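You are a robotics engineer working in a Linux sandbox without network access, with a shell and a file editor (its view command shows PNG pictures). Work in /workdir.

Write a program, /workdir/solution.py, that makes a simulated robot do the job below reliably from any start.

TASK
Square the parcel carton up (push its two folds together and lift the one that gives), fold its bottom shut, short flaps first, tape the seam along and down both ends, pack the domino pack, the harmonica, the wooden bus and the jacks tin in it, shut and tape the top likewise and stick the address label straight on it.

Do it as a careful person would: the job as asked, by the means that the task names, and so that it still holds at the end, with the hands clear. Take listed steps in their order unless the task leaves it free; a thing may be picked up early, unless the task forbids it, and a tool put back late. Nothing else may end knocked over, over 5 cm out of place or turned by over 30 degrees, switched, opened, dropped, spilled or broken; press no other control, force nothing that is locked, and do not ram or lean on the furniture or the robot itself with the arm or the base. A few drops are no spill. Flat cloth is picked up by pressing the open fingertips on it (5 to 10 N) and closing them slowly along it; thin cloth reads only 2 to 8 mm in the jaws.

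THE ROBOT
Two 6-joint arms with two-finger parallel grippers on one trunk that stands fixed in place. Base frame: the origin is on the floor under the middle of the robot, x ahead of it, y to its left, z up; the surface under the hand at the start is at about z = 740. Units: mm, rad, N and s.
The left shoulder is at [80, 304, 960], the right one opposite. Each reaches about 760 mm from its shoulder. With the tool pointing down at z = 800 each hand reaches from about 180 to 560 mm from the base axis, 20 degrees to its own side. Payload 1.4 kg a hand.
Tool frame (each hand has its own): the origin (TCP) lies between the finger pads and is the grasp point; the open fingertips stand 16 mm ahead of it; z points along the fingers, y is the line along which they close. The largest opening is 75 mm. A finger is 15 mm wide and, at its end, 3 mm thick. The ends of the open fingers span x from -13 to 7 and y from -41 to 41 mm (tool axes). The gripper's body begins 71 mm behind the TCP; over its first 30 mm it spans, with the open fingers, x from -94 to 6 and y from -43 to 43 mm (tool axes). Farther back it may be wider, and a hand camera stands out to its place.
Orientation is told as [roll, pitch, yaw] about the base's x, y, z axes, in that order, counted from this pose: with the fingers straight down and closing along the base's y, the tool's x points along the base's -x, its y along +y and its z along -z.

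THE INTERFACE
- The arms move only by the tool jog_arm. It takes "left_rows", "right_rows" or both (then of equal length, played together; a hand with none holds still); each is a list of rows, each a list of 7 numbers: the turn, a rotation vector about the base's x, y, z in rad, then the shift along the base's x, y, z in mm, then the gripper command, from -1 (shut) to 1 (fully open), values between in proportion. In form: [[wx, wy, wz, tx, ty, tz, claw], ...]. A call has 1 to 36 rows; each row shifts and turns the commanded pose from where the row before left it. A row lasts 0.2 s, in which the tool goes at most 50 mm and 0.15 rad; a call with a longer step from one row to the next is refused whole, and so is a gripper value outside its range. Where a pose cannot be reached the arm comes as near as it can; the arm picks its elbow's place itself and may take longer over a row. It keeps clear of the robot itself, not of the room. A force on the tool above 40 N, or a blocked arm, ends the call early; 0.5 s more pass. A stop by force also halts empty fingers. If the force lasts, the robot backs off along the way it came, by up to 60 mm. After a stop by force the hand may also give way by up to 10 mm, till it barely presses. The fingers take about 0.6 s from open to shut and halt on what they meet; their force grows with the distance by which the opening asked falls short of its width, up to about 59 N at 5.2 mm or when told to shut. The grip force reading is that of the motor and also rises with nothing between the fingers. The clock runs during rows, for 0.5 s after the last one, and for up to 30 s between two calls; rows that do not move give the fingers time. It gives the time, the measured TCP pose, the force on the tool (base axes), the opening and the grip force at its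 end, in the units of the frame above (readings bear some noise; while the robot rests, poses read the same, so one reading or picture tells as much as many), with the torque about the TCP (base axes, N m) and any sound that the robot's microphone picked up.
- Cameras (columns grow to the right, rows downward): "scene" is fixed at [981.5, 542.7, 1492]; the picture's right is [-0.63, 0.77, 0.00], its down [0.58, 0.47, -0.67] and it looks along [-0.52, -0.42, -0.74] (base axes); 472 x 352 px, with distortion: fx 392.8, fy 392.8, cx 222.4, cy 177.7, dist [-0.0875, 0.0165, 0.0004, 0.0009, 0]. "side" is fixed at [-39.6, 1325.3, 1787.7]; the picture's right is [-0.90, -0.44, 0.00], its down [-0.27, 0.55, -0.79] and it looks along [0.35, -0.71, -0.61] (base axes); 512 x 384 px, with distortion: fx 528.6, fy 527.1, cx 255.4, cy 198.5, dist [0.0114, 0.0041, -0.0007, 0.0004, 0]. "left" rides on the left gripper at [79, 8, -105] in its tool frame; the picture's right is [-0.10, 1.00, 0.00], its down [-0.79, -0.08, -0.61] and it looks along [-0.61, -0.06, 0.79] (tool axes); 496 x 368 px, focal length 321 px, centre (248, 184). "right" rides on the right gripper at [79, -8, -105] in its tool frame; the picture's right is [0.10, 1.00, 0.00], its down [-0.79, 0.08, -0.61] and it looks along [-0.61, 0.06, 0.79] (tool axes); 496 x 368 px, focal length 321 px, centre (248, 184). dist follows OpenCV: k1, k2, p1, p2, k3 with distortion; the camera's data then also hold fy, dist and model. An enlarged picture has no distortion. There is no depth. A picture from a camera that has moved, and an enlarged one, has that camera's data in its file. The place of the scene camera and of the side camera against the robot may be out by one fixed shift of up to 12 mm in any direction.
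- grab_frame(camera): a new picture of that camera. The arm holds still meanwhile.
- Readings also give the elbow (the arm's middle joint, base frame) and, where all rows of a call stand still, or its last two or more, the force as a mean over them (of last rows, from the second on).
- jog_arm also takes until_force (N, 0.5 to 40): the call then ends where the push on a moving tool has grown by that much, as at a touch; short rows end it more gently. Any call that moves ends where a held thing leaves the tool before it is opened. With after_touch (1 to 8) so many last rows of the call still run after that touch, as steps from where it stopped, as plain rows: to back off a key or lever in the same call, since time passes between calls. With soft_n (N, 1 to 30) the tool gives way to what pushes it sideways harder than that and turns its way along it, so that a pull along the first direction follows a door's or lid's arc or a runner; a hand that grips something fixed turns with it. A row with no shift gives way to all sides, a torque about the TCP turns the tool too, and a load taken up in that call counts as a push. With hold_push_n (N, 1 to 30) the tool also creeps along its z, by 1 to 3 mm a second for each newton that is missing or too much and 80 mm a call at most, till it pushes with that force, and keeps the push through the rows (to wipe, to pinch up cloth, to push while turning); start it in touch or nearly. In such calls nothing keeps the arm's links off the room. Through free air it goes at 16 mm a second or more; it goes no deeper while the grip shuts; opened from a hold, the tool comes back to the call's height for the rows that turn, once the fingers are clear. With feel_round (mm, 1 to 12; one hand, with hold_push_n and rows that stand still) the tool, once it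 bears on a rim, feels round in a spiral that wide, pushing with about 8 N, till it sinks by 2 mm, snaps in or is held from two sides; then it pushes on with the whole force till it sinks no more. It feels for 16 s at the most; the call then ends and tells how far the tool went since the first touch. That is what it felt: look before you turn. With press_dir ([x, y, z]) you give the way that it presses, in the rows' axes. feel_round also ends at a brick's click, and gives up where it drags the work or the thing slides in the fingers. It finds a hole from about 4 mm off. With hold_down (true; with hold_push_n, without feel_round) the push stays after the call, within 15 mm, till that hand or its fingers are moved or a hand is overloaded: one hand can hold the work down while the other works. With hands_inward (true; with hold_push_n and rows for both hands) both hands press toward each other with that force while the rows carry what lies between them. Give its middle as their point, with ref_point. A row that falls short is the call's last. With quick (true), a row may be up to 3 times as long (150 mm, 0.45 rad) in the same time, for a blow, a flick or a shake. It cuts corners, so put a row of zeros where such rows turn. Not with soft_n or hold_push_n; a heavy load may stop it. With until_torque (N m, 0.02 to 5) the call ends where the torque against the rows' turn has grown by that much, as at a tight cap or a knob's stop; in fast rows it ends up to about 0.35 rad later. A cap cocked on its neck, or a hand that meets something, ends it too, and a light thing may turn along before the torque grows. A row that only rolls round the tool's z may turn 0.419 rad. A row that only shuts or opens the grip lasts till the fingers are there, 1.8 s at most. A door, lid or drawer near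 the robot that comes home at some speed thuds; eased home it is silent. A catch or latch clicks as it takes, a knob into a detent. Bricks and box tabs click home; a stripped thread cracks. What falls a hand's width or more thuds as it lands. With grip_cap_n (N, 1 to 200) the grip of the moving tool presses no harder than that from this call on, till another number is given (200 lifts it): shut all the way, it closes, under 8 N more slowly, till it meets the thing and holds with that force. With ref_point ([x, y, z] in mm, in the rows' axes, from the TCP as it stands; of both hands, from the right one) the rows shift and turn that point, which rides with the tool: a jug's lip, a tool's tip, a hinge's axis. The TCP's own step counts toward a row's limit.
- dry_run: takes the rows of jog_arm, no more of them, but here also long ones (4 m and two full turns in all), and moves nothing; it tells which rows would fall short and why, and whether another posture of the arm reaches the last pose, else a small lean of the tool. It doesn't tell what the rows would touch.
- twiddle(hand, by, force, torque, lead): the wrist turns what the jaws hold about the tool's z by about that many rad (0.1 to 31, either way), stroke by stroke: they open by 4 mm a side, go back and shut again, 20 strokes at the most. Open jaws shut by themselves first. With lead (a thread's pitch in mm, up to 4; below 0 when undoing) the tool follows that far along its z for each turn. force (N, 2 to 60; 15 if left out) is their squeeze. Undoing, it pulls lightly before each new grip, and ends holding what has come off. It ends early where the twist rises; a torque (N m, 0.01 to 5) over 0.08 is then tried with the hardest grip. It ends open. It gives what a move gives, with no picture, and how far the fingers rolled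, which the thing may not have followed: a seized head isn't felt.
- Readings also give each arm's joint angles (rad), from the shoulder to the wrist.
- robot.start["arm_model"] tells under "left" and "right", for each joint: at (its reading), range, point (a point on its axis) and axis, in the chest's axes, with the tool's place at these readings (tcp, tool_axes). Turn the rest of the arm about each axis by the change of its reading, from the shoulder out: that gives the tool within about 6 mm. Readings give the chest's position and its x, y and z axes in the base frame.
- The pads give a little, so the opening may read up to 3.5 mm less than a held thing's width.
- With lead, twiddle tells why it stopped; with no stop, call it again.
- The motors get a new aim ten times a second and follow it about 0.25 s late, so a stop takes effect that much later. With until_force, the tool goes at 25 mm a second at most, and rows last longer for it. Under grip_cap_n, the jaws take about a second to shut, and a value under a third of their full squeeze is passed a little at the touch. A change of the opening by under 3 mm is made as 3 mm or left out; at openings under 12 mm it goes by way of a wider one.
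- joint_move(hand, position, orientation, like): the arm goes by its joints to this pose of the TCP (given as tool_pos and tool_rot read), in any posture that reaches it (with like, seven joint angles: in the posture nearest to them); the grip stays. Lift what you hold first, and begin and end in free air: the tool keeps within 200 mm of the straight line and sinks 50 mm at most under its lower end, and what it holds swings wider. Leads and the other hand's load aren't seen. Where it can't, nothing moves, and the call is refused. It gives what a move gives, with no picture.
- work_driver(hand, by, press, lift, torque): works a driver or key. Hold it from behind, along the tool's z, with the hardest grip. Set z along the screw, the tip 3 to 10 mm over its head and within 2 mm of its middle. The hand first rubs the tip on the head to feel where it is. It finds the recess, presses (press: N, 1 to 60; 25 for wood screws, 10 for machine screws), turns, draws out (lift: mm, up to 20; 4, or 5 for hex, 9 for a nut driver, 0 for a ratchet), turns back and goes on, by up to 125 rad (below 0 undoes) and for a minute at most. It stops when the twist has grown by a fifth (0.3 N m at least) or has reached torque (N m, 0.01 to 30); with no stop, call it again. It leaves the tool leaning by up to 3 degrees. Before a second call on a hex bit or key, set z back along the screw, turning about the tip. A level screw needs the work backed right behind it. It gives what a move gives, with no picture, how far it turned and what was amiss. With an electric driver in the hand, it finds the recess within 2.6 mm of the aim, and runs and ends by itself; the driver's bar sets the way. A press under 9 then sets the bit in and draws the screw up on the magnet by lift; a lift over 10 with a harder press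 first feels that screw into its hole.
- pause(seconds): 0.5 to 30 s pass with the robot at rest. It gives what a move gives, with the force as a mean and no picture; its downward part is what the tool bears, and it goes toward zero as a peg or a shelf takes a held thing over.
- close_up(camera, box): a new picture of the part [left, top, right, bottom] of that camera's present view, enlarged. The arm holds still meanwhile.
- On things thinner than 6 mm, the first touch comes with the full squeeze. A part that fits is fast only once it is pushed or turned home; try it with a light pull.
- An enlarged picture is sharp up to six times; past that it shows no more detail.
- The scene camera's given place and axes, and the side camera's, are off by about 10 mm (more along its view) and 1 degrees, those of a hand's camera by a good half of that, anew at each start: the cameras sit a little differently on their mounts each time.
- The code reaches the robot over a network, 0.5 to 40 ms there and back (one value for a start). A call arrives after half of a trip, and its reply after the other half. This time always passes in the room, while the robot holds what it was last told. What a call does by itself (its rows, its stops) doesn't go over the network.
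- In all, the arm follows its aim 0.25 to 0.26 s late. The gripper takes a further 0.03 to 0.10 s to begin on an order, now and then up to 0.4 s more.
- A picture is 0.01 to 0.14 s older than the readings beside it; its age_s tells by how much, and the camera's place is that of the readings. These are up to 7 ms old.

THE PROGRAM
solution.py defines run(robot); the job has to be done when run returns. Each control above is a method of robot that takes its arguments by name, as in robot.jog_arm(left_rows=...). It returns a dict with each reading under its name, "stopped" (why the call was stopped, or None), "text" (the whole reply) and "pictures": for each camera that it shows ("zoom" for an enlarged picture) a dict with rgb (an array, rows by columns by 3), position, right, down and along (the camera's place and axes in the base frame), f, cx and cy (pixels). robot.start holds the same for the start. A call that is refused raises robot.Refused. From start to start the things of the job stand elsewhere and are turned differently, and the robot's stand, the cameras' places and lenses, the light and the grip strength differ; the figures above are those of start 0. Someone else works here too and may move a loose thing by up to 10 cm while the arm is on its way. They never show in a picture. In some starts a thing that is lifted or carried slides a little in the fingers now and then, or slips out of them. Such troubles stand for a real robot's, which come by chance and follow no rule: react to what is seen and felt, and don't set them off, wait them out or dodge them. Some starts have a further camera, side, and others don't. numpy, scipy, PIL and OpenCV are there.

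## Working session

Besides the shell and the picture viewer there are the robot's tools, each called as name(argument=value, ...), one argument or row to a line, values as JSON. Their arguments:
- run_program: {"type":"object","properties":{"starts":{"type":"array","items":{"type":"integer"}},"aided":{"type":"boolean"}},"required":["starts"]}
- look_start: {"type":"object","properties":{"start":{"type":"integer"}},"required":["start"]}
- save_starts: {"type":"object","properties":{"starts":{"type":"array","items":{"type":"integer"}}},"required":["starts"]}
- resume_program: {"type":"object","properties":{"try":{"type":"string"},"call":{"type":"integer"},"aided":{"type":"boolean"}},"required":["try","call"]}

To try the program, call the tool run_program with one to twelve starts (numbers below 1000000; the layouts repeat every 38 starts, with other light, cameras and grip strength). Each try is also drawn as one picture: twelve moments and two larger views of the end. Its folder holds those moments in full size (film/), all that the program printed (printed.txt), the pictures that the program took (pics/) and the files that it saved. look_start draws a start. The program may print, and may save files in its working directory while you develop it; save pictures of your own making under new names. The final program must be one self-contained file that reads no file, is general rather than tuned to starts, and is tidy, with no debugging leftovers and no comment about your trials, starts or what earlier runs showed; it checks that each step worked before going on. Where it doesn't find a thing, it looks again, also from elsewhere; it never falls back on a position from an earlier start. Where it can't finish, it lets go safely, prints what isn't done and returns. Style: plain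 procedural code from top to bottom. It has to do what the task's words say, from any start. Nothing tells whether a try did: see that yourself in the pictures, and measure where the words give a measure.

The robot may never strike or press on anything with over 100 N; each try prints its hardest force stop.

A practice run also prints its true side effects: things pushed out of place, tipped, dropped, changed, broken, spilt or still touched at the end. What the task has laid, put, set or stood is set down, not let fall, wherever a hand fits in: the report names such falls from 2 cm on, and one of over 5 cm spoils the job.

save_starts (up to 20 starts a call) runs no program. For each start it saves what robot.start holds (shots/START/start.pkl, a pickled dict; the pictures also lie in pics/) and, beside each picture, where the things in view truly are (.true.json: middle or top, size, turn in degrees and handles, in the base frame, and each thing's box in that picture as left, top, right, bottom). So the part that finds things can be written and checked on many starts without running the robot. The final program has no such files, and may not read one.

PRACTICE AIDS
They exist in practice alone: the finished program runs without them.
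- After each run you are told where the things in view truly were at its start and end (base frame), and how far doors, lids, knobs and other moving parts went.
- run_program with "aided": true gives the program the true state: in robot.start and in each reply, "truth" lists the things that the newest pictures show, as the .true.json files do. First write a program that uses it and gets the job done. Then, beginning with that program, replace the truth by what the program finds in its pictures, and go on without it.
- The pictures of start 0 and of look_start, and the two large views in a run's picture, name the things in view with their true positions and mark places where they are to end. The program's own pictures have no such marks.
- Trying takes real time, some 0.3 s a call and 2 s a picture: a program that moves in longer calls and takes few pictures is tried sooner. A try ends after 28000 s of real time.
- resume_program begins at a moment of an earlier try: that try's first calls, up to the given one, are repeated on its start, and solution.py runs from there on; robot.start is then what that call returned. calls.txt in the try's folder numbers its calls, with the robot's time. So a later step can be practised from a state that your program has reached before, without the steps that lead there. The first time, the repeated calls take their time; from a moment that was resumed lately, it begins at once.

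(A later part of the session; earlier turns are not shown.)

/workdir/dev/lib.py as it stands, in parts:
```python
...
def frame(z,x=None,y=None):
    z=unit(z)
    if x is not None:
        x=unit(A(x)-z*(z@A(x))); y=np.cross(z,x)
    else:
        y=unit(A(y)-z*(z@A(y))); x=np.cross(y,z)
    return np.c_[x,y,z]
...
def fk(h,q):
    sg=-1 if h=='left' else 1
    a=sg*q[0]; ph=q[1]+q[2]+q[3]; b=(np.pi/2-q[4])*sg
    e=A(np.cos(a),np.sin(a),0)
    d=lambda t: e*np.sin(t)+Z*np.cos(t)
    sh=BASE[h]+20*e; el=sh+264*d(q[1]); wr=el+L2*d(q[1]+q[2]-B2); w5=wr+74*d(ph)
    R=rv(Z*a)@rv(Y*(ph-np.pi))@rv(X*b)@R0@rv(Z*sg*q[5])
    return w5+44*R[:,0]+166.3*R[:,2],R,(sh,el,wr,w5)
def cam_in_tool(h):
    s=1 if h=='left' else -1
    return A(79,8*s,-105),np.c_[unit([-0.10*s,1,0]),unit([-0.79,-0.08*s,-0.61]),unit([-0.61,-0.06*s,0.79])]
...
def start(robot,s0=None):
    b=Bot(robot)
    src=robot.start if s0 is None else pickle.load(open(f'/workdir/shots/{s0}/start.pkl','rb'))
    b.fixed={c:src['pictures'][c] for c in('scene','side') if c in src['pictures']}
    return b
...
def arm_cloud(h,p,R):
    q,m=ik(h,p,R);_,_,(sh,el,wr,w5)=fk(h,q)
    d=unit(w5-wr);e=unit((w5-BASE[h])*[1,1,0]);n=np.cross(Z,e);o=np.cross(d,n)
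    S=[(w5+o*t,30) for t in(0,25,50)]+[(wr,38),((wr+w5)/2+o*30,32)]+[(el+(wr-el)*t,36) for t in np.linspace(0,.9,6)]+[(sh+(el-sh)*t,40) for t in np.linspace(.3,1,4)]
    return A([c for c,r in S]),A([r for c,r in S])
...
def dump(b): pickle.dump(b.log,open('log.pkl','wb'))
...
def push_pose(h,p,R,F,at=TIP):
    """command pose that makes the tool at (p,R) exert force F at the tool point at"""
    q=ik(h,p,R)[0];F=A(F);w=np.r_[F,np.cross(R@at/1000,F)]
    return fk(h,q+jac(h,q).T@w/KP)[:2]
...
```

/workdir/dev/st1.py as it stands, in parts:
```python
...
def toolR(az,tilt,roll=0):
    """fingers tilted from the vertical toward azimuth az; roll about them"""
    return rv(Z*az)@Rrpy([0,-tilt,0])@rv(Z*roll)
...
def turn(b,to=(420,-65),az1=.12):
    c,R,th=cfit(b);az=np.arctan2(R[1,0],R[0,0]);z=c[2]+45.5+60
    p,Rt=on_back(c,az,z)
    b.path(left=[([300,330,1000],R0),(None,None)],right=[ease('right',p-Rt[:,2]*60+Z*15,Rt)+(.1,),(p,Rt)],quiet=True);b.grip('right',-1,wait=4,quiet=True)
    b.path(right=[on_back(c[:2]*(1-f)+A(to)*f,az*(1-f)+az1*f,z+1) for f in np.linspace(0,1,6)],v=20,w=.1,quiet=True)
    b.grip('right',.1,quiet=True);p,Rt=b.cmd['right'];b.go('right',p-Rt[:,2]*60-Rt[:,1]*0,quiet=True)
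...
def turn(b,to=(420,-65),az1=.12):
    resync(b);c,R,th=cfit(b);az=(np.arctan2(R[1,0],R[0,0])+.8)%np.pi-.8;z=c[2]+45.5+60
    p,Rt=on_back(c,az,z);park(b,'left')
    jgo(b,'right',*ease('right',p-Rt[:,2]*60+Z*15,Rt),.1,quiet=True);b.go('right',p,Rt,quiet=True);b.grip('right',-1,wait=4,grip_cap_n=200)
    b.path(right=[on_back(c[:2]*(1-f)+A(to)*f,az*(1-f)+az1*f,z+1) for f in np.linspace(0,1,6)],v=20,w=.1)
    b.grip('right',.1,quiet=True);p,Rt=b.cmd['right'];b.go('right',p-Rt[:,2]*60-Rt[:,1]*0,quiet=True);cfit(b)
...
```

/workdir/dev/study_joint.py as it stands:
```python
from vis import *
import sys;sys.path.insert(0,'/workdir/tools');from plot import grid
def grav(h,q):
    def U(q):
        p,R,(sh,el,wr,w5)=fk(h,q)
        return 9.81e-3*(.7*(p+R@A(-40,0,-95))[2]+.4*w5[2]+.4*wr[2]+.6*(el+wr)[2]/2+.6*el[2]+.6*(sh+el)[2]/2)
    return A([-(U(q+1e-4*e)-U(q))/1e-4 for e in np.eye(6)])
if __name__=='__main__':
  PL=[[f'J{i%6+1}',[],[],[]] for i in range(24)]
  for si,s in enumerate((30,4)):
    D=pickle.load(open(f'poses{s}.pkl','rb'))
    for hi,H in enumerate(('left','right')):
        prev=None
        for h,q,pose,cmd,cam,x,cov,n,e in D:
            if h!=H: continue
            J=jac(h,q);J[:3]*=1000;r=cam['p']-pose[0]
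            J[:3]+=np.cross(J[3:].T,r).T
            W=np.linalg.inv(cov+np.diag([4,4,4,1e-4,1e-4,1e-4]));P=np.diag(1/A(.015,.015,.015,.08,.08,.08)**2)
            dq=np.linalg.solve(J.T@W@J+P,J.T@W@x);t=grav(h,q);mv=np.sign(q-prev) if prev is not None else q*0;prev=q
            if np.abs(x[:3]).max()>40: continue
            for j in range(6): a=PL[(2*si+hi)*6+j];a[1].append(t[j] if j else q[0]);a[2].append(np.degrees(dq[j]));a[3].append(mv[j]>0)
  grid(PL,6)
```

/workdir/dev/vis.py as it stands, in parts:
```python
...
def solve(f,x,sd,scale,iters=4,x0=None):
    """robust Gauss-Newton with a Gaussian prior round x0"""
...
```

View /workdir/v/a.png

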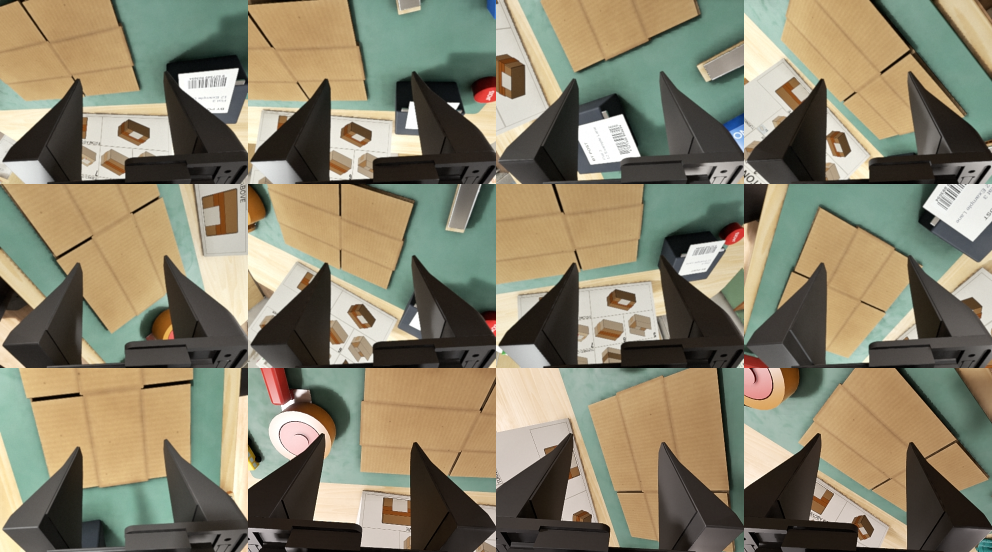

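```bash
mkdir -p /workdir/src && cd /workdir && cat > src/p1_core.py <<'E'
"""Square up a flat parcel carton, tape its bottom, pack it, tape its top and label it.

Units are mm, rad and N. A pose is (position, rotation matrix) of a tool. The program first
calibrates both arms and their cameras on the packing board; from then on all poses are true ones
in the frame of that calibration, and only move() and tool_pose() deal with the robot's own figures.
A solid is a list of boxes, each (middle, axes, half sizes).
A step that cannot go on raises RuntimeError.
"""
import cv2
import numpy as np

X, Y, Z = np.eye(3)
HANDS = ("left", "right")
SIDE = {"left": 1, "right": -1}
OTHER = {"left": "right", "right": "left"}

state = {}


# ---------------------------------------------------------------- geometry

def vec(*values):
    return np.array(values, float)


def norm(v):
    return float(np.linalg.norm(v))


def unit(v):
    return v / norm(v)


def level(v):
    return v * vec(1, 1, 0)


def cross(a, b):
    return vec(a[1] * b[2] - a[2] * b[1], a[2] * b[0] - a[0] * b[2], a[0] * b[1] - a[1] * b[0])


def rot(w):
    """Rotation matrix of a rotation vector."""
    return cv2.Rodrigues(np.asarray(w, float))[0]


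def rotvec(R):
    return cv2.Rodrigues(R)[0].ravel()


def axes(x, y, z):
    return np.column_stack([x, y, z])


def heading(angle):
    return vec(np.cos(angle), np.sin(angle), 0)


def azimuth(v):
    return float(np.arctan2(v[1], v[0]))


def wrap(angle, period=2 * np.pi):
    return (angle + period / 2) % period - period / 2


def drum(middle, R, radius, half_height):
    """A cylinder along the third axis of R, as a solid."""
    half = vec(0.985 * radius, 0.264 * radius, half_height)
    return [(middle, R @ rot(Z * k * np.pi / 6), half) for k in range(6)]


def stack(solid):
    return [np.array(part) for part in zip(*solid)]


def distances(points, boxes):
    """Signed distance of each point to the nearest of the stacked boxes."""
    middles, Rs, halves = boxes
    beyond = np.abs((points[None] - middles[:, None]) @ Rs) - halves[:, None]
    outside = np.sqrt((np.maximum(beyond, 0) ** 2).sum(2))
    return (outside + np.minimum(beyond.max(2), 0)).min(0)


def least_squares(misfit, x, prior, spread, tolerance, rounds=4):
    """Gauss-Newton fit with a Gaussian prior, in which misfits beyond the tolerance count little."""
    for _ in range(rounds):
        r = misfit(x)
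        J = np.column_stack([(misfit(x + 1e-3 * step) - r) * 1e3 for step in np.diag(spread)])
        change = np.zeros(len(x))
        for _ in range(6):
            weight = 1 / (1 + ((r + J @ change) / tolerance) ** 2) / 9
            normal = J.T @ (J * weight[:, None]) + np.eye(len(x))
            change = -np.linalg.solve(normal, J.T @ (weight * r) + (x - prior) / spread)
        x = x + change * spread
        if np.abs(change).max() < 0.01:
            break
    return x


# ---------------------------------------------------------------- the arms

DOWN = np.diag([-1.0, 1, -1])
TIP = vec(0, 0, 16)
FULL_OPENING = 75
BASE = {hand: vec(60, 300 * SIDE[hand], 960) for hand in HANDS}
SHOULDER, UPPER_ARM, WRIST = 20, 264, 74
FOREARM, FOREARM_BEND = np.hypot(245, 60), np.arctan2(60, 245)
WRIST_TO_TOOL = vec(44, 0, 166.3)
JOINT_LOW = vec(-2.583, -1.536, 0.035, -1.536, 0.035, -2.059)
JOINT_HIGH = vec(3.019, 2.059, 3.054, 1.536, 3.107, 2.059)
SERVO_STIFFNESS = vec(250, 220, 220, 11, 12, 9.5)           # N m per rad
LINK_GIVE = np.radians([0, 0.05, 0.05, 0.5, 0.5, 0.5])      # rad per N m, unseen by the motors
LINK_WEIGHTS = vec(0, 6, 12, 4, 4, 7)


def joints_for(hand, p, R):
    """Joint angles that give a pose, and how far they are from the nearest limit."""
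    wrist = p - R @ WRIST_TO_TOOL - BASE[hand]
    swing = azimuth(wrist)
    out, fingers = heading(swing), R[:, 2]
    pitch = (np.arctan2(fingers @ out, fingers[2]) + 1) % (2 * np.pi) - 1
    lean = np.arcsin(np.clip(fingers @ cross(Z, out), -1, 1))
    r = wrist @ out - SHOULDER - WRIST * np.sin(pitch)
    h = wrist[2] - WRIST * np.cos(pitch)
    stretch = (r * r + h * h - UPPER_ARM ** 2 - FOREARM ** 2) / (2 * UPPER_ARM * FOREARM)
    bend = np.arccos(np.clip(stretch, -1, 1))
    shoulder = np.arctan2(r, h) - np.arctan2(FOREARM * np.sin(bend), UPPER_ARM + FOREARM * np.cos(bend))
    elbow = bend + FOREARM_BEND
    roll = azimuth((rot(Z * swing) @ rot(Y * (pitch - np.pi)) @ rot(X * lean) @ DOWN).T @ R[:, 0])
    s = SIDE[hand]
    q = vec(-s * swing, shoulder, elbow, pitch - shoulder - elbow, np.pi / 2 + s * lean, -s * roll)
    return q, min((q - JOINT_LOW).min(), (JOINT_HIGH - q).min(), bend - 0.25 - max(stretch - 1, 0))


def arm_at(hand, q):
    """The tool's pose at these joint angles, with a point on each joint's axis and these axes."""
    s = SIDE[hand]
    swing, pitch = -s * q[0], q[1] + q[2] + q[3]
    out = heading(swing)
    points = [BASE[hand], BASE[hand] + SHOULDER * out]
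    for length, slope in ((UPPER_ARM, q[1]), (FOREARM, q[1] + q[2] - FOREARM_BEND), (WRIST, pitch)):
        points.append(points[-1] + length * (out * np.sin(slope) + Z * np.cos(slope)))
    pitched = rot(Z * swing) @ rot(Y * (pitch - np.pi))
    R = pitched @ rot(X * s * (q[4] - np.pi / 2)) @ DOWN @ rot(Z * -s * q[5])
    across = pitched[:, 1]
    directions = np.array([-s * Z, across, across, across, s * pitched[:, 0], -s * R[:, 2]])
    return points[4] + R @ WRIST_TO_TOOL, R, np.array(points + points[4:]), directions


def weight_torques(hand, q):
    """Torque of the arm's own weight about each joint, in N m."""
    p, R, points, directions = arm_at(hand, q)
    middles = np.vstack([(points[:3] + points[1:4]) / 2, points[3:5], p + R @ vec(-40, 0, -95)])
    weights = np.cumsum(LINK_WEIGHTS[::-1])[::-1]
    moments = np.cumsum((middles * LINK_WEIGHTS[:, None])[::-1], 0)[::-1] - points * weights[:, None]
    return (moments[:, 0] * directions[:, 1] - moments[:, 1] * directions[:, 0]) / 1000


def corrected(hand, q, torques, errors):
    """True pose at the read joint angles; errors holds six joint offsets, then the base's shift."""
    p, R = arm_at(hand, q + errors[:6] + LINK_GIVE * torques)[:2]
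    return p + errors[6:9], R


def read_pose(hand):
    roll, pitch, yaw = state["reading"][hand + "_tool_rot"]
    return vec(*state["reading"][hand + "_tool_pos"]), rot(Z * yaw) @ rot(Y * pitch) @ rot(X * roll) @ DOWN


def true_pose(hand, pose):
    q = joints_for(hand, *pose)[0]
    return corrected(hand, q, weight_torques(hand, q), state["errors"][hand])


def tool_pose(hand):
    return true_pose(hand, read_pose(hand))


def tip_place(hand):
    p, R = tool_pose(hand)
    return p + R @ TIP


def motor_joints(hand, pose):
    """The joint readings at which the tool truly has this pose, and their margin to the limits."""
    errors = state["errors"][hand]
    q, margin = joints_for(hand, pose[0] - errors[6:9], pose[1])
    q = q - errors[:6] - LINK_GIVE * weight_torques(hand, q)
    return q, min(margin + 0.03, (q - JOINT_LOW).min(), (JOINT_HIGH - q).min())


def placing(point, R, at=TIP):
    """The pose with rotation R that has the tool's point `at` on the given point."""
    return point - R @ at, R


def pushing(hand, pose, force, at=TIP):
    """The pose to ask of the soft arm so that, held up at `pose`, its point `at` exerts the force."""
    shift = state["errors"][hand][6:9]
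    q = joints_for(hand, pose[0] - shift, pose[1])[0]
    p, R, points, directions = arm_at(hand, q)
    torques = (np.cross(p + R @ at - points, force) * directions).sum(1) / 1000
    p, R = arm_at(hand, q + torques / SERVO_STIFFNESS)[:2]
    return p + shift, R


def within_reach(hand, pose, margin=0.1):
    """The same fingertip place, with the fingers pitched outward as far as the reach needs."""
    tip = pose[0] + pose[1] @ TIP
    axis = cross(unit(level(tip - BASE[hand])), Z)
    for pitch in np.arange(0, 1.3, 0.03):
        eased = placing(tip, rot(axis * pitch) @ pose[1])
        if motor_joints(hand, eased)[1] >= margin:
            return eased
    return pose


# ---------------------------------------------------------------- keeping clear

FINGER_LEVELS = ((15, -5, 3), (9, -11, 4), (2, -17, 5.5), (-6, -25, 7), (-14, -32, 10),
                 (-24, -41, 14), (-36, -53, 19), (-48, -72, 25), (-57, -94, 25))     # z, least x, thickness
TRUNK = [(vec(0, 0, 885), np.eye(3), vec(125, 380, 30)), (vec(0, 0, 450), np.eye(3), vec(90, 90, 450))]


def hand_balls(hand, opening):
    """The gripper and its camera as balls (x, y, z, radius) in the tool's frame."""
    balls = []
    for z, least, thickness in FINGER_LEVELS:
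        r = thickness / 2
        for x in np.linspace(least + r, 6 - r, 2 + int((6 - least) / (thickness + 6))):
            balls += [(x, s * (opening / 2 + r), z, r) for s in (-1, 1)]
    balls += [(x, y, -79, 13) for x in np.linspace(-83, -5, 4) for y in np.linspace(-34, 34, 4)]
    balls += [(-44, 0, z, 30) for z in (-115, -140, -165)] + [(-85, 0, -113, 14)]
    balls += [(x, 6 * SIDE[hand], -127, 9) for x in (0, 20, 40, 60)] + [(88, 8 * SIDE[hand], -122, 23)]
    return np.array(balls, float)


def tool_balls(hand, opening=None):
    opening = state["opening"][hand] if opening is None else opening
    return np.vstack([hand_balls(hand, opening), state["load"][hand]])


def arm_balls(hand, q, tool):
    """The whole arm at the read joint angles as balls; the first eight are its shoulder and upper arm."""
    errors = state["errors"][hand]
    p, R, points, directions = arm_at(hand, q + errors[:6])
    shoulder, elbow, wrist, last = points[1:5]
    motor = directions[4] * -SIDE[hand]
    links = [(*(points[0] - Z * drop), 48) for drop in (0, 40)]
    links += [(*(shoulder + (elbow - shoulder) * f), 42) for f in np.linspace(0, 1, 6)]
    links += [(*(elbow + (wrist - elbow) * f), 37) for f in np.linspace(0.17, 1, 6)]
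    links += [(*(last + motor * d), 30) for d in (25, 50)] + [(*((wrist + last) / 2 + motor * 30), 32)]
    balls = np.vstack([links, np.column_stack([p + tool[:, :3] @ R.T, tool[:, 3]])])
    balls[:, :3] += errors[6:9]
    return balls


def present_joints(hand):
    return joints_for(hand, *read_pose(hand))[0]


def balls_gap(a, b):
    squares = (a[:, :3] ** 2).sum(1)[:, None] + (b[:, :3] ** 2).sum(1) - 2 * a[:, :3] @ b[:, :3].T
    return float((np.sqrt(np.maximum(squares, 0)) - a[:, 3:] - b[:, 3]).min())


def obstacles(skip=()):
    return stack([box for name, solid in state["solids"].items() if name not in skip for box in solid])


def clearance(balls, boxes, other=None):
    """Free room round an arm. The robot keeps wider of itself, so gaps to it count less."""
    room = [(distances(balls[:, :3], boxes) - balls[:, 3]).min(),
            (distances(balls[14:, :3], stack(TRUNK)) - balls[14:, 3]).min() - 15,
            balls_gap(balls[17:], balls[:8]) - 10]
    if other is not None:
        room.append(balls_gap(balls, other) - 25)
    return float(min(room))


# ---------------------------------------------------------------- moving

def command(name, **arguments):
    reply = getattr(state["robot"], name)(**arguments)
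    if "left_tool_pos" in reply:
        state["reading"] = reply
    return reply


def resync(*hands):
    """Take a resting, untouched tool's place as the place that it was last sent to."""
    for hand in hands:
        state["aim"][hand] = read_pose(hand)


def play(stations, speed, spin, wait=0, **options):
    """Send the hands through stations (position, rotation, opening) given in the robot's own figures."""
    rows, aims = {hand: [] for hand in stations}, {hand: [state["aim"][hand]] for hand in stations}
    for leg in zip(*stations.values()):
        steps = {hand: (rotvec(R @ aims[hand][-1][1].T), p - aims[hand][-1][0], opening)
                 for hand, (p, R, opening) in zip(stations, leg)}
        count = int(max(max(norm(w) / spin, norm(d) / speed) for w, d, _ in steps.values())) + 1
        for hand, (w, d, opening) in steps.items():
            p, R = aims[hand][-1]
            rows[hand] += [[*(w / count), *(d / count), 2 * opening / FULL_OPENING - 1]] * count
            aims[hand] += [(p + d * k / count, rot(w * k / count) @ R) for k in range(1, count + 1)]
    for hand in stations:
        rows[hand] += [[0] * 6 + rows[hand][-1][6:]] * wait
        aims[hand] += aims[hand][-1:] * wait
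        state["opening"][hand] = stations[hand][-1][2]
    total = len(rows[hand])
    for first in range(0, total, 36):
        batch = {hand + "_rows": np.array(rows[hand][first:first + 36]).tolist() for hand in stations}
        reply = command("jog_arm", **batch, **options)
        state["heard"] += reply["text"]
        for hand in stations:
            state["aim"][hand] = aims[hand][min(first + 36, total)]
        short = "out of reach" in reply["text"] and any(
            norm(read_pose(hand)[0] - state["aim"][hand][0]) > 25 for hand in stations)
        if reply["stopped"] or short:
            resync(*stations)
            if short or "until_force" not in options:
                raise RuntimeError(f"a move was cut short ({reply['stopped'] or 'out of reach'})")
            return True
    return False


def move(paths, speed=40, spin=0.12, wait=0, opening=None, **options):
    """Move hands along lists of true poses, each with an optional opening. True if a touch ended it."""
    stations = {}
    for hand, path in paths.items():
        stations[hand] = []
        width = state["opening"][hand] if opening is None else opening
        for pose in path:
            q, margin = motor_joints(hand, pose)
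            if margin < -0.1:
                raise RuntimeError(f"the {hand} hand cannot reach {pose[0].round()}")
            width = pose[2] if len(pose) > 2 else width
            stations[hand].append((*arm_at(hand, np.clip(q, JOINT_LOW + 0.01, JOINT_HIGH - 0.01))[:2], width))
    return play(stations, speed, spin, wait, **options)


def shift(hand, by, speed=40, **options):
    p, R = state["aim"][hand]
    return play({hand: [(p + by, R, state["opening"][hand])]}, speed, 0.12, **options)


def grip(hands, opening, wait=4, **options):
    play({hand: [(*state["aim"][hand], opening)] for hand in hands}, 40, 0.12, wait, **options)


def jaw_width(hand):
    return state["reading"][hand + "_grip_width"]


def joint_line(hand, a, b):
    """Joint angles from a (left out) to b, close enough together to be checked and followed."""
    count = int(np.abs((b - a) * vec(500, 450, 400, 280, 220, 130)).sum() / 35) + 1
    return [a + (b - a) * k / count for k in range(1, count + 1)]


def find_route(hand, start, goal, other, skip, margin):
    """A way through joint space that keeps clear, by as few and as slight detours as will do."""
    boxes, tool = obstacles(skip), tool_balls(hand)
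    ends = [(arm_at(hand, q)[0], clearance(arm_balls(hand, q, tool), boxes, other) - 2) for q in (start, goal)]
    if ends[1][1] < -4:
        return None

    def is_clear(q):
        p = arm_at(hand, q)[0]
        needed = min([margin] + [room + 0.15 * max(norm(p - end) - 20, 0) for end, room in ends])
        return clearance(arm_balls(hand, q, tool), boxes, other) >= needed

    chance = np.random.default_rng(0)
    for attempt in range(400):
        detour = chance.normal(size=(2, 6)) * min(attempt / 100, 1) * 0.45
        vias = [start + (goal - start) * f + d for f, d in zip((0.15, 0.85), detour)]
        stops = [start, *np.clip(vias, JOINT_LOW + 0.05, JOINT_HIGH - 0.05), goal] if attempt else [start, goal]
        route = [q for a, b in zip(stops, stops[1:]) for q in joint_line(hand, a, b)]
        if min(q[2] for q in route) > FOREARM_BEND + 0.2 and all(map(is_clear, route[::-4] + route)):
            return route
    return None


def travel_joints(goals, speed=45, skip=(), margin=18):
    """Take the hands to these joint angles through free air: together if they can, else in turn."""
    for order in (list(goals), list(goals)[::-1]):
        places, routes = {hand: present_joints(hand) for hand in HANDS}, {}
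        for hand in order:
            other = arm_balls(OTHER[hand], places[OTHER[hand]], tool_balls(OTHER[hand]))
            routes[hand] = find_route(hand, places[hand], goals[hand], other, skip, margin)
            places[hand] = goals[hand]
        if all(routes.values()):
            break
    else:
        raise RuntimeError("there is no free way for the " + " and the ".join(goals) + " hand")
    longest = max(map(len, routes.values()))
    even = {hand: [route[(k + 1) * len(route) // longest - 1 if (k + 1) * len(route) >= longest else 0]
                   for k in range(longest)] for hand, route in routes.items()}
    tools = {hand: tool_balls(hand) for hand in HANDS}
    together = len(goals) == 2 and all(
        balls_gap(*(arm_balls(hand, even[hand][k], tools[hand]) for hand in HANDS)) > 45 for k in range(longest))
    for group in [even] if together else [{hand: routes[hand]} for hand in order]:
        play({hand: [(*arm_at(hand, q)[:2], state["opening"][hand]) for q in route]
              for hand, route in group.items()}, speed, speed / 320, wait=1)


def travel(goals, opening=None, **options):
    """Take the hands to these true poses through free air."""
    joints = {}
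    for hand, pose in goals.items():
        joints[hand], margin = motor_joints(hand, pose)
        if margin < 0:
            raise RuntimeError(f"the {hand} hand cannot reach {pose[0].round()}")
        if opening is not None:
            state["opening"][hand] = opening
    travel_joints(joints, **options)
E
cat > dev/t_core.py <<'E'
import sys;sys.path.insert(0,'/workdir/dev')
import lib,numpy as np,time
from study_joint import grav
G={};exec(open('/workdir/src/p1_core.py').read(),G)
r=np.random.default_rng(0);G['state'].update(errors={h:np.zeros(15) for h in G['HANDS']},opening={'left':0,'right':0},load={h:np.zeros((0,4)) for h in G['HANDS']})
for h in G['HANDS']:
    q=np.array([.3,.5,1.4,.8,1.2,.7])+r.normal(size=6)*.2
    p,R,P,D=G['arm_at'](h,q);p2,R2,_=lib.fk(h,q)
    print(np.abs(p-p2).max(),np.abs(R-R2).max(),np.abs(G['joints_for'](h,p,R)[0]-q).max())
    print(np.round(G['weight_torques'](h,q),2).tolist(),np.round(grav(h,q),2).tolist())
    a=G['pushing'](h,(p,R),np.array([3,4,-5.]));b=lib.push_pose(h,p,R,[3,4,-5]);print(a[0]-b[0])
    B=G['arm_balls'](h,q,G['tool_balls'](h));C,rr=lib.arm_cloud(h,p,R);print(len(B),B[14:17,:3]-C[[1,2,4]])
    t=time.time()
    for i in range(100): G['clearance'](G['arm_balls'](h,q,G['tool_balls'](h)),G['stack'](G['TRUNK']*15),B)
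    print((time.time()-t)*10,'ms')
E
python dev/t_core.py
```

```text
1.4210854715202004e-14 1.1102230246251565e-16 6.661338147750939e-16
[-0.0, 9.19, 5.57, 0.37, 0.23, -0.01] [-0.0, 8.28, 4.74, 0.37, 0.23, -0.01]
[-0.  0. -0.]
112 [[-45.   15.2 -15.7]
 [-90.   30.3 -31.4]
 [-54.   18.2 -18.8]]
0.6267809867858887 ms
1.1368683772161603e-13 3.3306690738754696e-16 5.551115123125783e-16
[0.0, 11.02, 5.98, 0.73, 0.2, -0.02] [-0.0, 10.07, 5.13, 0.72, 0.2, -0.02]
[-0. -0. -0.]
112 [[-33.8 -21.2 -30.1]
 [-67.6 -42.5 -60.2]
 [-40.6 -25.5 -36.1]]
0.6180405616760254 ms
```

```bash
cd /workdir && sed -i 's/motor = directions\[4\] \* -SIDE\[hand\]/motor = directions[4] * SIDE[hand]/' src/p1_core.py && cat > dev/design.py <<'E'
import sys;sys.path.insert(0,'/workdir/dev')
import lib,numpy as np
np.set_printoptions(precision=2,suppress=True,linewidth=170)
exec(open('/workdir/src/p1_core.py').read())
r=np.random.default_rng(1);state.update(errors={h:np.zeros(15) for h in HANDS},opening={'left':75,'right':75},load={h:np.zeros((0,4)) for h in HANDS})
h='left';t,C=lib.cam_in_tool(h)
def cam(q,x):
    p,R=corrected(h,q,0,x);return p+R@(t+x[9:12]),R@rot(x[12:15])@C
def pts(xb,yb):
    P=[];T=[]
    for hx,hy,z in((121,185,755),(180,460,749)):
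        for s in(-1,1):
            for y in np.arange(-hy,hy,25): P.append((xb+s*hx,yb+y,z));T.append(Y)
            for x in np.arange(-hx,hx,25): P.append((xb+x,yb+s*hy,z));T.append(X)
    return np.array(P),np.array(T)
LAY=[pts(*b) for b in((400,-80),(400,80),(510,-90),(510,80),(455,0))]
def pr(c,P):
    d=(P-c[0])@c[1];return 321.4*d[:,:2]/np.maximum(d[:,2:],1)+[248,184]
SD=np.array([.004]*3+[.045,.02,.05]+[9]*3+[.5]*3+[.007,.004,.007])
def info(q):
    out=[];c=cam(q,np.zeros(15));cs=[cam(q,e*1e-3*SD) for e in np.eye(15)];nc=[]
    for P,T in LAY:
        uv=pr(c,P);u,v=uv.T;ok=(u>5)&(u<490)&(v>5)&((v<150)|((v<290)&((np.abs(u-265)<70)|(np.abs(u-265)>110+(v-150)*1.1))))
        tt=pr(c,P+T)-uv;n=np.c_[tt[:,1],-tt[:,0]]/np.linalg.norm(tt,axis=1)[:,None]
        J=np.stack([((pr(k,P)-uv)*n).sum(1)*1e3 for k in cs],1)[ok]
        N=J[:,:6]*(.002/SD[:6]);out.append(J.T@np.linalg.inv(np.eye(len(J))+N@N.T)@J);nc.append(ok.sum())
    return np.array(out),min(nc)
OB=stack([(vec(500,0,800),np.eye(3),vec(400,800,70)),(vec(700,0,900),np.eye(3),vec(110,500,200))])
Q=[]
while len(Q)<900:
    q=r.uniform(JOINT_LOW+.15,JOINT_HIGH-.15);q[0]=r.uniform(-.9,.7)
    p,R=arm_at(h,q)[:2]
    if q[2]<.6 or p[2]<900 or p[0]<150: continue
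    c=cam(q,np.zeros(15));d=c[1]@vec(0,-.2,1)
    if d[2]>-.65: continue
    k=(749-c[0][2])/d[2];g=c[0]+k*d
    if not(360<g[0]<520 and -60<g[1]<380 and 270<k<520): continue
    B=arm_balls(h,q,tool_balls(h))
    if (B[:,1]-B[:,3]).min()<45 or clearance(B,OB)<30: continue
    I,n=info(q)
    if n>=14: Q.append((q,I,g,k))
Wk=[]
for i in range(3000):
    R=lib.toolR(r.uniform(-1.8,.3),r.uniform(0,1.3),r.uniform(-1.6,1.6));p=vec(r.uniform(300,520),r.uniform(-100,300),r.uniform(770,970));q,m=joints_for(h,p,R)
    if m>.05: Wk.append(np.stack([(lambda a:a[0]+a[1]@TIP-p-R@TIP)(corrected(h,q,0,e*1e-3*SD))*1e3 for e in np.eye(15)],1))
    if len(Wk)>150: break
M=sum(w.T@w for w in Wk)/len(Wk)
cost=lambda I:np.sqrt(np.mean([np.trace(np.linalg.solve(i+np.eye(15),M)) for i in I]))
for N in(5,6,8):
    S=list(range(N))
    for it in range(3):
        for j in range(N):
            rest=sum(Q[i][1] for k,i in enumerate(S) if k!=j);S[j]=min(range(len(Q)),key=lambda i:cost(rest+Q[i][1]) if i not in S[:j]+S[j+1:] else 1e9)
    print(N,cost(sum(Q[i][1] for i in S)))
    if N>5:
        for i in sorted(S,key=lambda i:Q[i][0][5]): print(Q[i][0].round(2).tolist(),arm_at(h,Q[i][0])[0].round(),Q[i][2][:2].round(),round(Q[i][3]))
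E
time python dev/design.py
```

```text
Still running in the background as job /tmp/bash_jobs.1000/f50fafed322d (pid 8856).
```

```bash
cd /workdir; J=/tmp/bash_jobs.1000/f50fafed322d; cat $J/rc $J/stdout $J/stderr 2>/dev/null; ps aux | grep design | head -3; ls src dev
```

```text
agent     8988  0.0  0.0   4320  2616 ?        S    03:17   0:00 grep design
dev:
__pycache__
boxpnp.py
design.py
lib.py
mock.py
pack_study.py
poses30.pkl
poses4.pkl
st1.py
study_col.py
study_glob.py
study_joint.py
study_lib.py
study_pose.py
t_core.py
vis.py

src:
p1_core.py
```

```bash
cd /workdir && kill -- -$(cat /tmp/bash_jobs.1000/f50fafed322d/pid); sed -i 's/room = \[(distances(balls\[:, :3\], boxes) - balls\[:, 3\]).min(),/room = [(distances(balls[4:, :3], boxes) - balls[4:, 3]).min(),/' src/p1_core.py && sed -i 's/^while len(Q)<900:/import time;t0=time.time()\nwhile len(Q)<700 and time.time()-t0<100:/; s/^Wk=\[\]/print(len(Q),flush=True);Wk=[]/' dev/design.py && timeout 300 python dev/design.py
```

```text
700Traceback (most recent call last):
  File "/workdir/dev/design.py", line 45, in <module>
    R=lib.toolR(r.uniform(-1.8,.3),r.uniform(0,1.3),r.uniform(-1.6,1.6));p=vec(r.uniform(300,520),r.uniform(-100,300),r.uniform(770,970));q,m=joints_for(h,p,R)
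      ^^^^^^^^^
AttributeError: module 'lib' has no attribute 'toolR'
```

```bash
cd /workdir && sed -i 's/^import lib,numpy as np/import lib,st1,numpy as np/; s/lib.toolR/st1.toolR/' dev/design.py && timeout 300 python dev/design.py
```

```text
700
5 1.205516532529363
6 1.1227700405519607
[0.42, 0.14, 1.93, 0.72, 1.45, -1.83] [429. 158. 933.] [431.  59.] 331
[0.55, 0.02, 2.14, 0.9, 2.07, -0.98] [335. 261. 934.] [395. 269.] 317
[-0.08, 0.43, 1.49, 1.31, 1.07, -0.7] [390. 273. 943.] [459.  94.] 394
[0.3, 0.36, 1.61, 1.22, 1.86, 1.33] [388. 203. 924.] [441. 316.] 336
[0.37, -0.38, 2.6, 0.26, 1.14, 1.55] [280.  97. 939.] [423.  24.] 370
[-0.77, -0.07, 2.53, 0.88, 0.35, 1.65] [315. 309. 982.] [462.  95.] 468
8 1.0064786597407815
[0.42, 0.14, 1.93, 0.72, 1.45, -1.83] [429. 158. 933.] [431.  59.] 331
[-0.29, 0.37, 1.57, 1.34, 1.2, -1.6] [385. 378. 933.] [400. 204.] 375
[0.67, -0.15, 2.16, 0.6, 1.63, -0.78] [338. 133. 951.] [454. -42.] 412
[0.7, 0.15, 2.03, 1.06, 2.45, -0.62] [340. 254. 974.] [485. 339.] 402
[0.49, 0.33, 1.66, 1.3, 2.05, 0.78] [337. 210. 938.] [449. 330.] 371
[-0.1, -0.0, 2.37, 0.72, 0.46, 1.35] [307. 157. 982.] [381. -53.] 443
[-0.77, -0.07, 2.53, 0.88, 0.35, 1.65] [315. 309. 982.] [462.  95.] 468
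[0.48, -0.94, 2.29, 1.18, 1.55, 1.72] [ 193.  176. 1035.] [425. 207.] 489
```

```bash
cd /workdir && df -h . | tail -1 && du -sh runs
cat > dev/drv.py <<'E'
"""dev driver: loads the parts into one namespace G and records pictures with truth"""
import glob,pickle,cv2,numpy as np,time
np.set_printoptions(precision=1,suppress=True,linewidth=200)
def load(upto=9):
    G={}
    for f in sorted(glob.glob('/workdir/src/p[0-9]_*.py'))[:upto]: exec(compile(open(f).read(),f,'exec'),G)
    return G
def pack(k): return dict(k,rgb=cv2.imencode('.png',k['rgb'])[1])
def unpack(k): return dict(k,rgb=cv2.imdecode(k['rgb'],1))
E
cat > solution.py <<'E'
import sys;sys.path.insert(0,'/workdir/dev')
from drv import *
globals().update(load(1))
SURVEY=[[0.42,0.14,1.93,0.72,1.45,-1.83],[-0.29,0.37,1.57,1.34,1.2,-1.6],[0.67,-0.15,2.16,0.6,1.63,-0.78],[0.7,0.15,2.03,1.06,2.45,-0.62],[-0.35,0.1,1.6,1.35,1.57,0.0],
[0.49,0.33,1.66,1.3,2.05,0.78],[-0.1,0.0,2.37,0.72,0.46,1.35],[-0.77,-0.07,2.53,0.88,0.35,1.65],[0.48,-0.94,2.29,1.18,1.55,1.72],[0.1,-0.1,1.6,1.4,1.57,0.3]]
def run(robot):
    state.update(robot=robot,reading=robot.start,aim={},opening={h:75 for h in HANDS},errors={h:np.zeros(15) for h in HANDS},load={h:np.zeros((0,4)) for h in HANDS},heard='',
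      solids={'table':[(vec(500,0,800),np.eye(3),vec(400,800,70)),(vec(700,0,900),np.eye(3),vec(110,500,200))]})
    resync(*HANDS);V=[(h,pack(robot.start['pictures'][h]),read_pose(h),state['aim'][h],robot.start.get('truth')) for h in HANDS];t=time.time()
    for q in SURVEY:
        travel_joints({h:vec(*q) for h in HANDS})
        for h in HANDS:
            r=command('grab_frame',camera=h);V.append((h,pack(r['pictures'][h]),read_pose(h),state['aim'][h],r.get('truth')))
    pickle.dump(V,open('survey.pkl','wb'));print(state['reading']['time_s'],time.time()-t)
E
cat > /tmp/t.py <<'E'
exec(open('/workdir/solution.py').read())
state.update(errors={h:np.zeros(15) for h in HANDS})
for q in SURVEY: print(arm_at('left',vec(*q))[0])
E
python /tmp/t.py
```

```text
/dev/vda        252G  2.3G   79G   3% /
810M	runs
[430.  159.  931.4]
[384.7 376.8 930.9]
[337.4 132.2 950. ]
[339.1 253.7 974. ]
[ 318.6  394.2 1007.3]
[337.2 207.9 936.2]
[305.5 155.7 980.5]
[314.3 308.1 982.2]
[ 194.   177.3 1035.7]
[ 307.9  261.9 1056.5]
```

run_program(
  starts=[0,1,7,9,14,15,19,24,33,35,36,37],
  aided=true,
)

```text
start 0: the program ran to its end; ended at 68 s after 33 calls; force stops 0; side effects: none; picture: runs/084_start0/film.png
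truly, at the start (base frame, mm): parcel carton middle [517.0, 148.0, 751.0], turned -89.0 degrees; domino pack middle [355.0, 418.0, 763.0], turned 24.0 degrees; parcel carton inside top [477.0, 148.0, 827.0], turned -89.0 degrees; harmonica middle [328.0, 251.0, 757.0], turned 107.0 degrees; wooden bus middle [631.0, -331.0, 764.0], turned 180.0 degrees; jacks tin middle [474.0, 353.0, 763.0], turned -79.0 degrees; address label middle [582.0, 384.0, 824.0], turned -89.0 degrees; parcel carton back bottom flap middle [435.0, -3.0, 760.0], turned to 0.0 degrees (shut 90.0, open 0.0); parcel carton right bottom flap middle [439.0, -38.0, 753.0], turned to -0.0 degrees (shut 90.0, open 0.0); parcel carton left bottom flap middle [437.0, 182.0, 757.0], turned to 0.0 degrees (shut 90.0, open 0.0); parcel carton front bottom flap middle [433.0, 147.0, 751.0], turned to 0.0 degrees (shut 90.0, open 0.0); parcel carton back wall middle [519.0, -2.0, 760.0], turned to 178.0 degrees (shut 90.0, open 0.0); parcel carton left wall middle [517.0, 183.0, 757.0], turned to 2.0 degrees (shut 90.0, open 0.0); label feeder middle [615.0, 384.0, 786.0], turned -89.0 degrees; packing board middle [518.0, 73.0, 744.0], turned -89.0 degrees; red tape gun middle [505.0, -228.0, 778.0], turned 3.0 degrees
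truly, at the end (base frame, mm): parcel carton middle [517.0, 148.0, 751.0], turned -89.0 degrees; domino pack middle [355.0, 418.0, 763.0], turned 24.0 degrees; parcel carton inside top [477.0, 148.0, 827.0], turned -89.0 degrees; harmonica middle [328.0, 251.0, 757.0], turned 107.0 degrees; wooden bus middle [631.0, -331.0, 764.0], turned 180.0 degrees; jacks tin middle [474.0, 353.0, 763.0], turned -79.0 degrees; address label middle [582.0, 384.0, 824.0], turned -89.0 degrees; parcel carton left bottom flap middle [437.0, 182.0, 757.0], turned to 0.0 degrees (shut 90.0, open 0.0); parcel carton front bottom flap middle [433.0, 147.0, 751.0], turned to 0.0 degrees (shut 90.0, open 0.0); red tape gun middle [505.0, -228.0, 778.0], turned 3.0 degrees; parcel carton left wall middle [517.0, 183.0, 757.0], turned to 2.0 degrees (shut 90.0, open 0.0); parcel carton right bottom flap middle [439.0, -38.0, 753.0], turned to -0.0 degrees (shut 90.0, open 0.0); parcel carton back bottom flap middle [435.0, -3.0, 760.0], turned to 0.0 degrees (shut 90.0, open 0.0); packing board middle [518.0, 73.0, 744.0], turned -89.0 degrees; parcel carton left top flap middle [596.0, 184.0, 757.0], turned to 0.0 degrees (shut 90.0, open 0.0); label feeder middle [615.0, 384.0, 786.0], turned -89.0 degrees
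truly, parts that move: parcel carton back bottom flap turns from 90 (shut) to 0 (open) degrees: 0 at the start, 0 to 0 on the way, 0 at the end; parcel carton right bottom flap turns from 90 (shut) to 0 (open) degrees: -0 at the start, -0 to -0 on the way, -0 at the end; parcel carton left bottom flap turns from 90 (shut) to 0 (open) degrees: 0 at the start, 0 to 0 on the way, 0 at the end; parcel carton front bottom flap turns from 90 (shut) to 0 (open) degrees: 0 at the start, 0 to 0 on the way, 0 at the end; parcel carton back wall turns from 90 (shut) to 0 (open) degrees: 178 at the start, 178 to 178 on the way, 178 at the end; parcel carton left wall turns from 90 (shut) to 0 (open) degrees: 2 at the start, 2 to 2 on the way, 2 at the end; parcel carton left top flap turns from 90 (shut) to 0 (open) degrees: 0 at the start, 0 to 0 on the way, 0 at the end; parcel carton front top flap turns from 90 (shut) to 0 (open) degrees: 0 at the start, 0 to 0 on the way, 0 at the end
68.1 48.627819776535034

start 1: the program ran to its end; ended at 68 s after 33 calls; force stops 0; side effects: none; picture: runs/084_start1/film.png
truly, at the start (base frame, mm): parcel carton middle [412.0, 153.0, 751.0], turned -90.0 degrees; domino pack middle [276.0, 484.0, 763.0], turned -69.0 degrees; parcel carton inside top [372.0, 153.0, 827.0], turned -90.0 degrees; harmonica middle [267.0, 301.0, 759.0], turned 162.0 degrees; wooden bus middle [389.0, -360.0, 764.0], turned -149.0 degrees; jacks tin middle [372.0, 358.0, 763.0], turned -80.0 degrees; address label middle [480.0, 388.0, 824.0], turned -90.0 degrees; red tape gun middle [395.0, -223.0, 778.0], turned 2.0 degrees; label feeder middle [513.0, 388.0, 786.0], turned -90.0 degrees; parcel carton left bottom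 flap middle [332.0, 188.0, 757.0], turned to 0.0 degrees (shut 90.0, open 0.0); teal painting shirt middle [381.0, 679.0, 772.0], its own corners (two of the hem, then the upper outer ends) [[296.0, 665.0, 742.0], [373.0, 683.0, 741.0], [429.0, 581.0, 741.0], [324.0, 753.0, 741.0]], the middle of its top edge [471.0, 652.0, 742.0], 20% lying open; parcel carton left wall middle [412.0, 188.0, 757.0], turned to 2.0 degrees (shut 90.0, open 0.0); parcel carton front bottom flap middle [328.0, 153.0, 751.0], turned to 0.0 degrees (shut 90.0, open 0.0); parcel carton right bottom flap middle [332.0, -32.0, 753.0], turned to -0.0 degrees (shut 90.0, open 0.0); parcel carton right wall middle [412.0, -32.0, 753.0], turned to 2.0 degrees (shut 90.0, open 0.0); parcel carton left top flap middle [492.0, 188.0, 757.0], turned to 0.0 degrees (shut 90.0, open 0.0)
truly, at the end (base frame, mm): parcel carton middle [412.0, 153.0, 751.0], turned -90.0 degrees; domino pack middle [276.0, 484.0, 763.0], turned -69.0 degrees; parcel carton inside top [372.0, 153.0, 827.0], turned -90.0 degrees; harmonica middle [267.0, 301.0, 759.0], turned 162.0 degrees; wooden bus middle [389.0, -360.0, 764.0], turned -149.0 degrees; jacks tin middle [372.0, 358.0, 763.0], turned -80.0 degrees; address label middle [480.0, 388.0, 824.0], turned -90.0 degrees; red tape gun middle [395.0, -223.0, 778.0], turned 2.0 degrees; parcel carton left bottom flap middle [332.0, 188.0, 757.0], turned to 0.0 degrees (shut 90.0, open 0.0); parcel carton front bottom flap middle [328.0, 153.0, 751.0], turned to 0.0 degrees (shut 90.0, open 0.0); parcel carton left wall middle [412.0, 188.0, 757.0], turned to 2.0 degrees (shut 90.0, open 0.0); parcel carton left top flap middle [492.0, 188.0, 757.0], turned to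 0.0 degrees (shut 90.0, open 0.0); label feeder middle [513.0, 388.0, 786.0], turned -90.0 degrees; parcel carton front top flap middle [496.0, 153.0, 751.0], turned to 0.0 degrees (shut 90.0, open 0.0); packing board middle [412.0, 78.0, 744.0], turned -90.0 degrees; parcel carton back bottom flap middle [328.0, 3.0, 760.0], turned to 0.0 degrees (shut 90.0, open 0.0)
truly, parts that move: parcel carton left bottom flap turns from 90 (shut) to 0 (open) degrees: 0 at the start, 0 to 0 on the way, 0 at the end; parcel carton left wall turns from 90 (shut) to 0 (open) degrees: 2 at the start, 2 to 2 on the way, 2 at the end; parcel carton front bottom flap turns from 90 (shut) to 0 (open) degrees: 0 at the start, 0 to 0 on the way, 0 at the end; parcel carton right bottom flap turns from 90 (shut) to 0 (open) degrees: -0 at the start, -0 to -0 on the way, -0 at the end; parcel carton right wall turns from 90 (shut) to 0 (open) degrees: 2 at the start, 2 to 2 on the way, 2 at the end; parcel carton left top flap turns from 90 (shut) to 0 (open) degrees: 0 at the start, 0 to 0 on the way, 0 at the end; parcel carton front top flap turns from 90 (shut) to 0 (open) degrees: 0 at the start, 0 to 0 on the way, 0 at the end; parcel carton right top flap turns from 90 (shut) to 0 (open) degrees: -0 at the start, -0 to -0 on the way, -0 at the end
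68.1 51.1857488155365

start 7: the program ran to its end; ended at 69 s after 33 calls; force stops 0; side effects: none; picture: runs/084_start7/film.png
truly, at the start (base frame, mm): parcel carton middle [490.0, 146.0, 751.0], turned -100.0 degrees; domino pack middle [393.0, 511.0, 763.0], turned -15.0 degrees; parcel carton inside top [451.0, 153.0, 827.0], turned -100.0 degrees; harmonica middle [372.0, 359.0, 759.0], turned 104.0 degrees; wooden bus middle [542.0, -334.0, 764.0], turned 3.0 degrees; jacks tin middle [494.0, 369.0, 763.0], turned -81.0 degrees; address label middle [572.0, 405.0, 824.0], turned -89.0 degrees; parcel carton back bottom flap middle [380.0, 14.0, 760.0], turned to 0.0 degrees (shut 90.0, open 0.0); parcel carton left bottom flap middle [417.0, 195.0, 757.0], turned to 0.0 degrees (shut 90.0, open 0.0); parcel carton back wall middle [462.0, -1.0, 760.0], turned to 178.0 degrees (shut 90.0, open 0.0); parcel carton front bottom flap middle [407.0, 161.0, 751.0], turned to 0.0 degrees (shut 90.0, open 0.0); parcel carton left wall middle [496.0, 181.0, 757.0], turned to 2.0 degrees (shut 90.0, open 0.0); parcel carton back top flap middle [545.0, -16.0, 760.0], turned to 0.0 degrees (shut 90.0, open 0.0); packing board middle [507.0, 94.0, 744.0], turned -89.0 degrees; label feeder middle [605.0, 405.0, 786.0], turned -89.0 degrees; red tape gun middle [494.0, -207.0, 778.0], turned 3.0 degrees
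truly, at the end (base frame, mm): parcel carton middle [490.0, 146.0, 751.0], turned -100.0 degrees; domino pack middle [393.0, 511.0, 763.0], turned -15.0 degrees; parcel carton inside top [451.0, 153.0, 827.0], turned -100.0 degrees; harmonica middle [372.0, 359.0, 759.0], turned 104.0 degrees; wooden bus middle [542.0, -334.0, 764.0], turned 3.0 degrees; jacks tin middle [494.0, 369.0, 763.0], turned -81.0 degrees; address label middle [572.0, 405.0, 824.0], turned -89.0 degrees; parcel carton left bottom flap middle [417.0, 195.0, 757.0], turned to 0.0 degrees (shut 90.0, open 0.0); parcel carton front bottom flap middle [407.0, 161.0, 751.0], turned to 0.0 degrees (shut 90.0, open 0.0); red tape gun middle [494.0, -207.0, 778.0], turned 3.0 degrees; parcel carton left wall middle [496.0, 181.0, 757.0], turned to 2.0 degrees (shut 90.0, open 0.0); parcel carton back bottom flap middle [380.0, 14.0, 760.0], turned to 0.0 degrees (shut 90.0, open 0.0); parcel carton right wall middle [456.0, -36.0, 753.0], turned to 2.0 degrees (shut 90.0, open 0.0); packing board middle [507.0, 94.0, 744.0], turned -89.0 degrees; parcel carton left top flap middle [575.0, 166.0, 757.0], turned to 0.0 degrees (shut 90.0, open 0.0); parcel carton back wall middle [462.0, -1.0, 760.0], turned to 178.0 degrees (shut 90.0, open 0.0)
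truly, parts that move: parcel carton back bottom flap turns from 90 (shut) to 0 (open) degrees: 0 at the start, 0 to 0 on the way, 0 at the end; parcel carton left bottom flap turns from 90 (shut) to 0 (open) degrees: 0 at the start, 0 to 0 on the way, 0 at the end; parcel carton back wall turns from 90 (shut) to 0 (open) degrees: 178 at the start, 178 to 178 on the way, 178 at the end; parcel carton front bottom flap turns from 90 (shut) to 0 (open) degrees: 0 at the start, 0 to 0 on the way, 0 at the end; parcel carton left wall turns from 90 (shut) to 0 (open) degrees: 2 at the start, 2 to 2 on the way, 2 at the end; parcel carton back top flap turns from 90 (shut) to 0 (open) degrees: 0 at the start, 0 to 0 on the way, 0 at the end; parcel carton left top flap turns from 90 (shut) to 0 (open) degrees: 0 at the start, 0 to 0 on the way, 0 at the end; parcel carton front top flap turns from 90 (shut) to 0 (open) degrees: 0 at the start, 0 to 0 on the way, 0 at the end
68.5 48.43217062950134

start 9: the program ran to its end; ended at 68 s after 33 calls; force stops 0; side effects: none; picture: runs/084_start9/film.png
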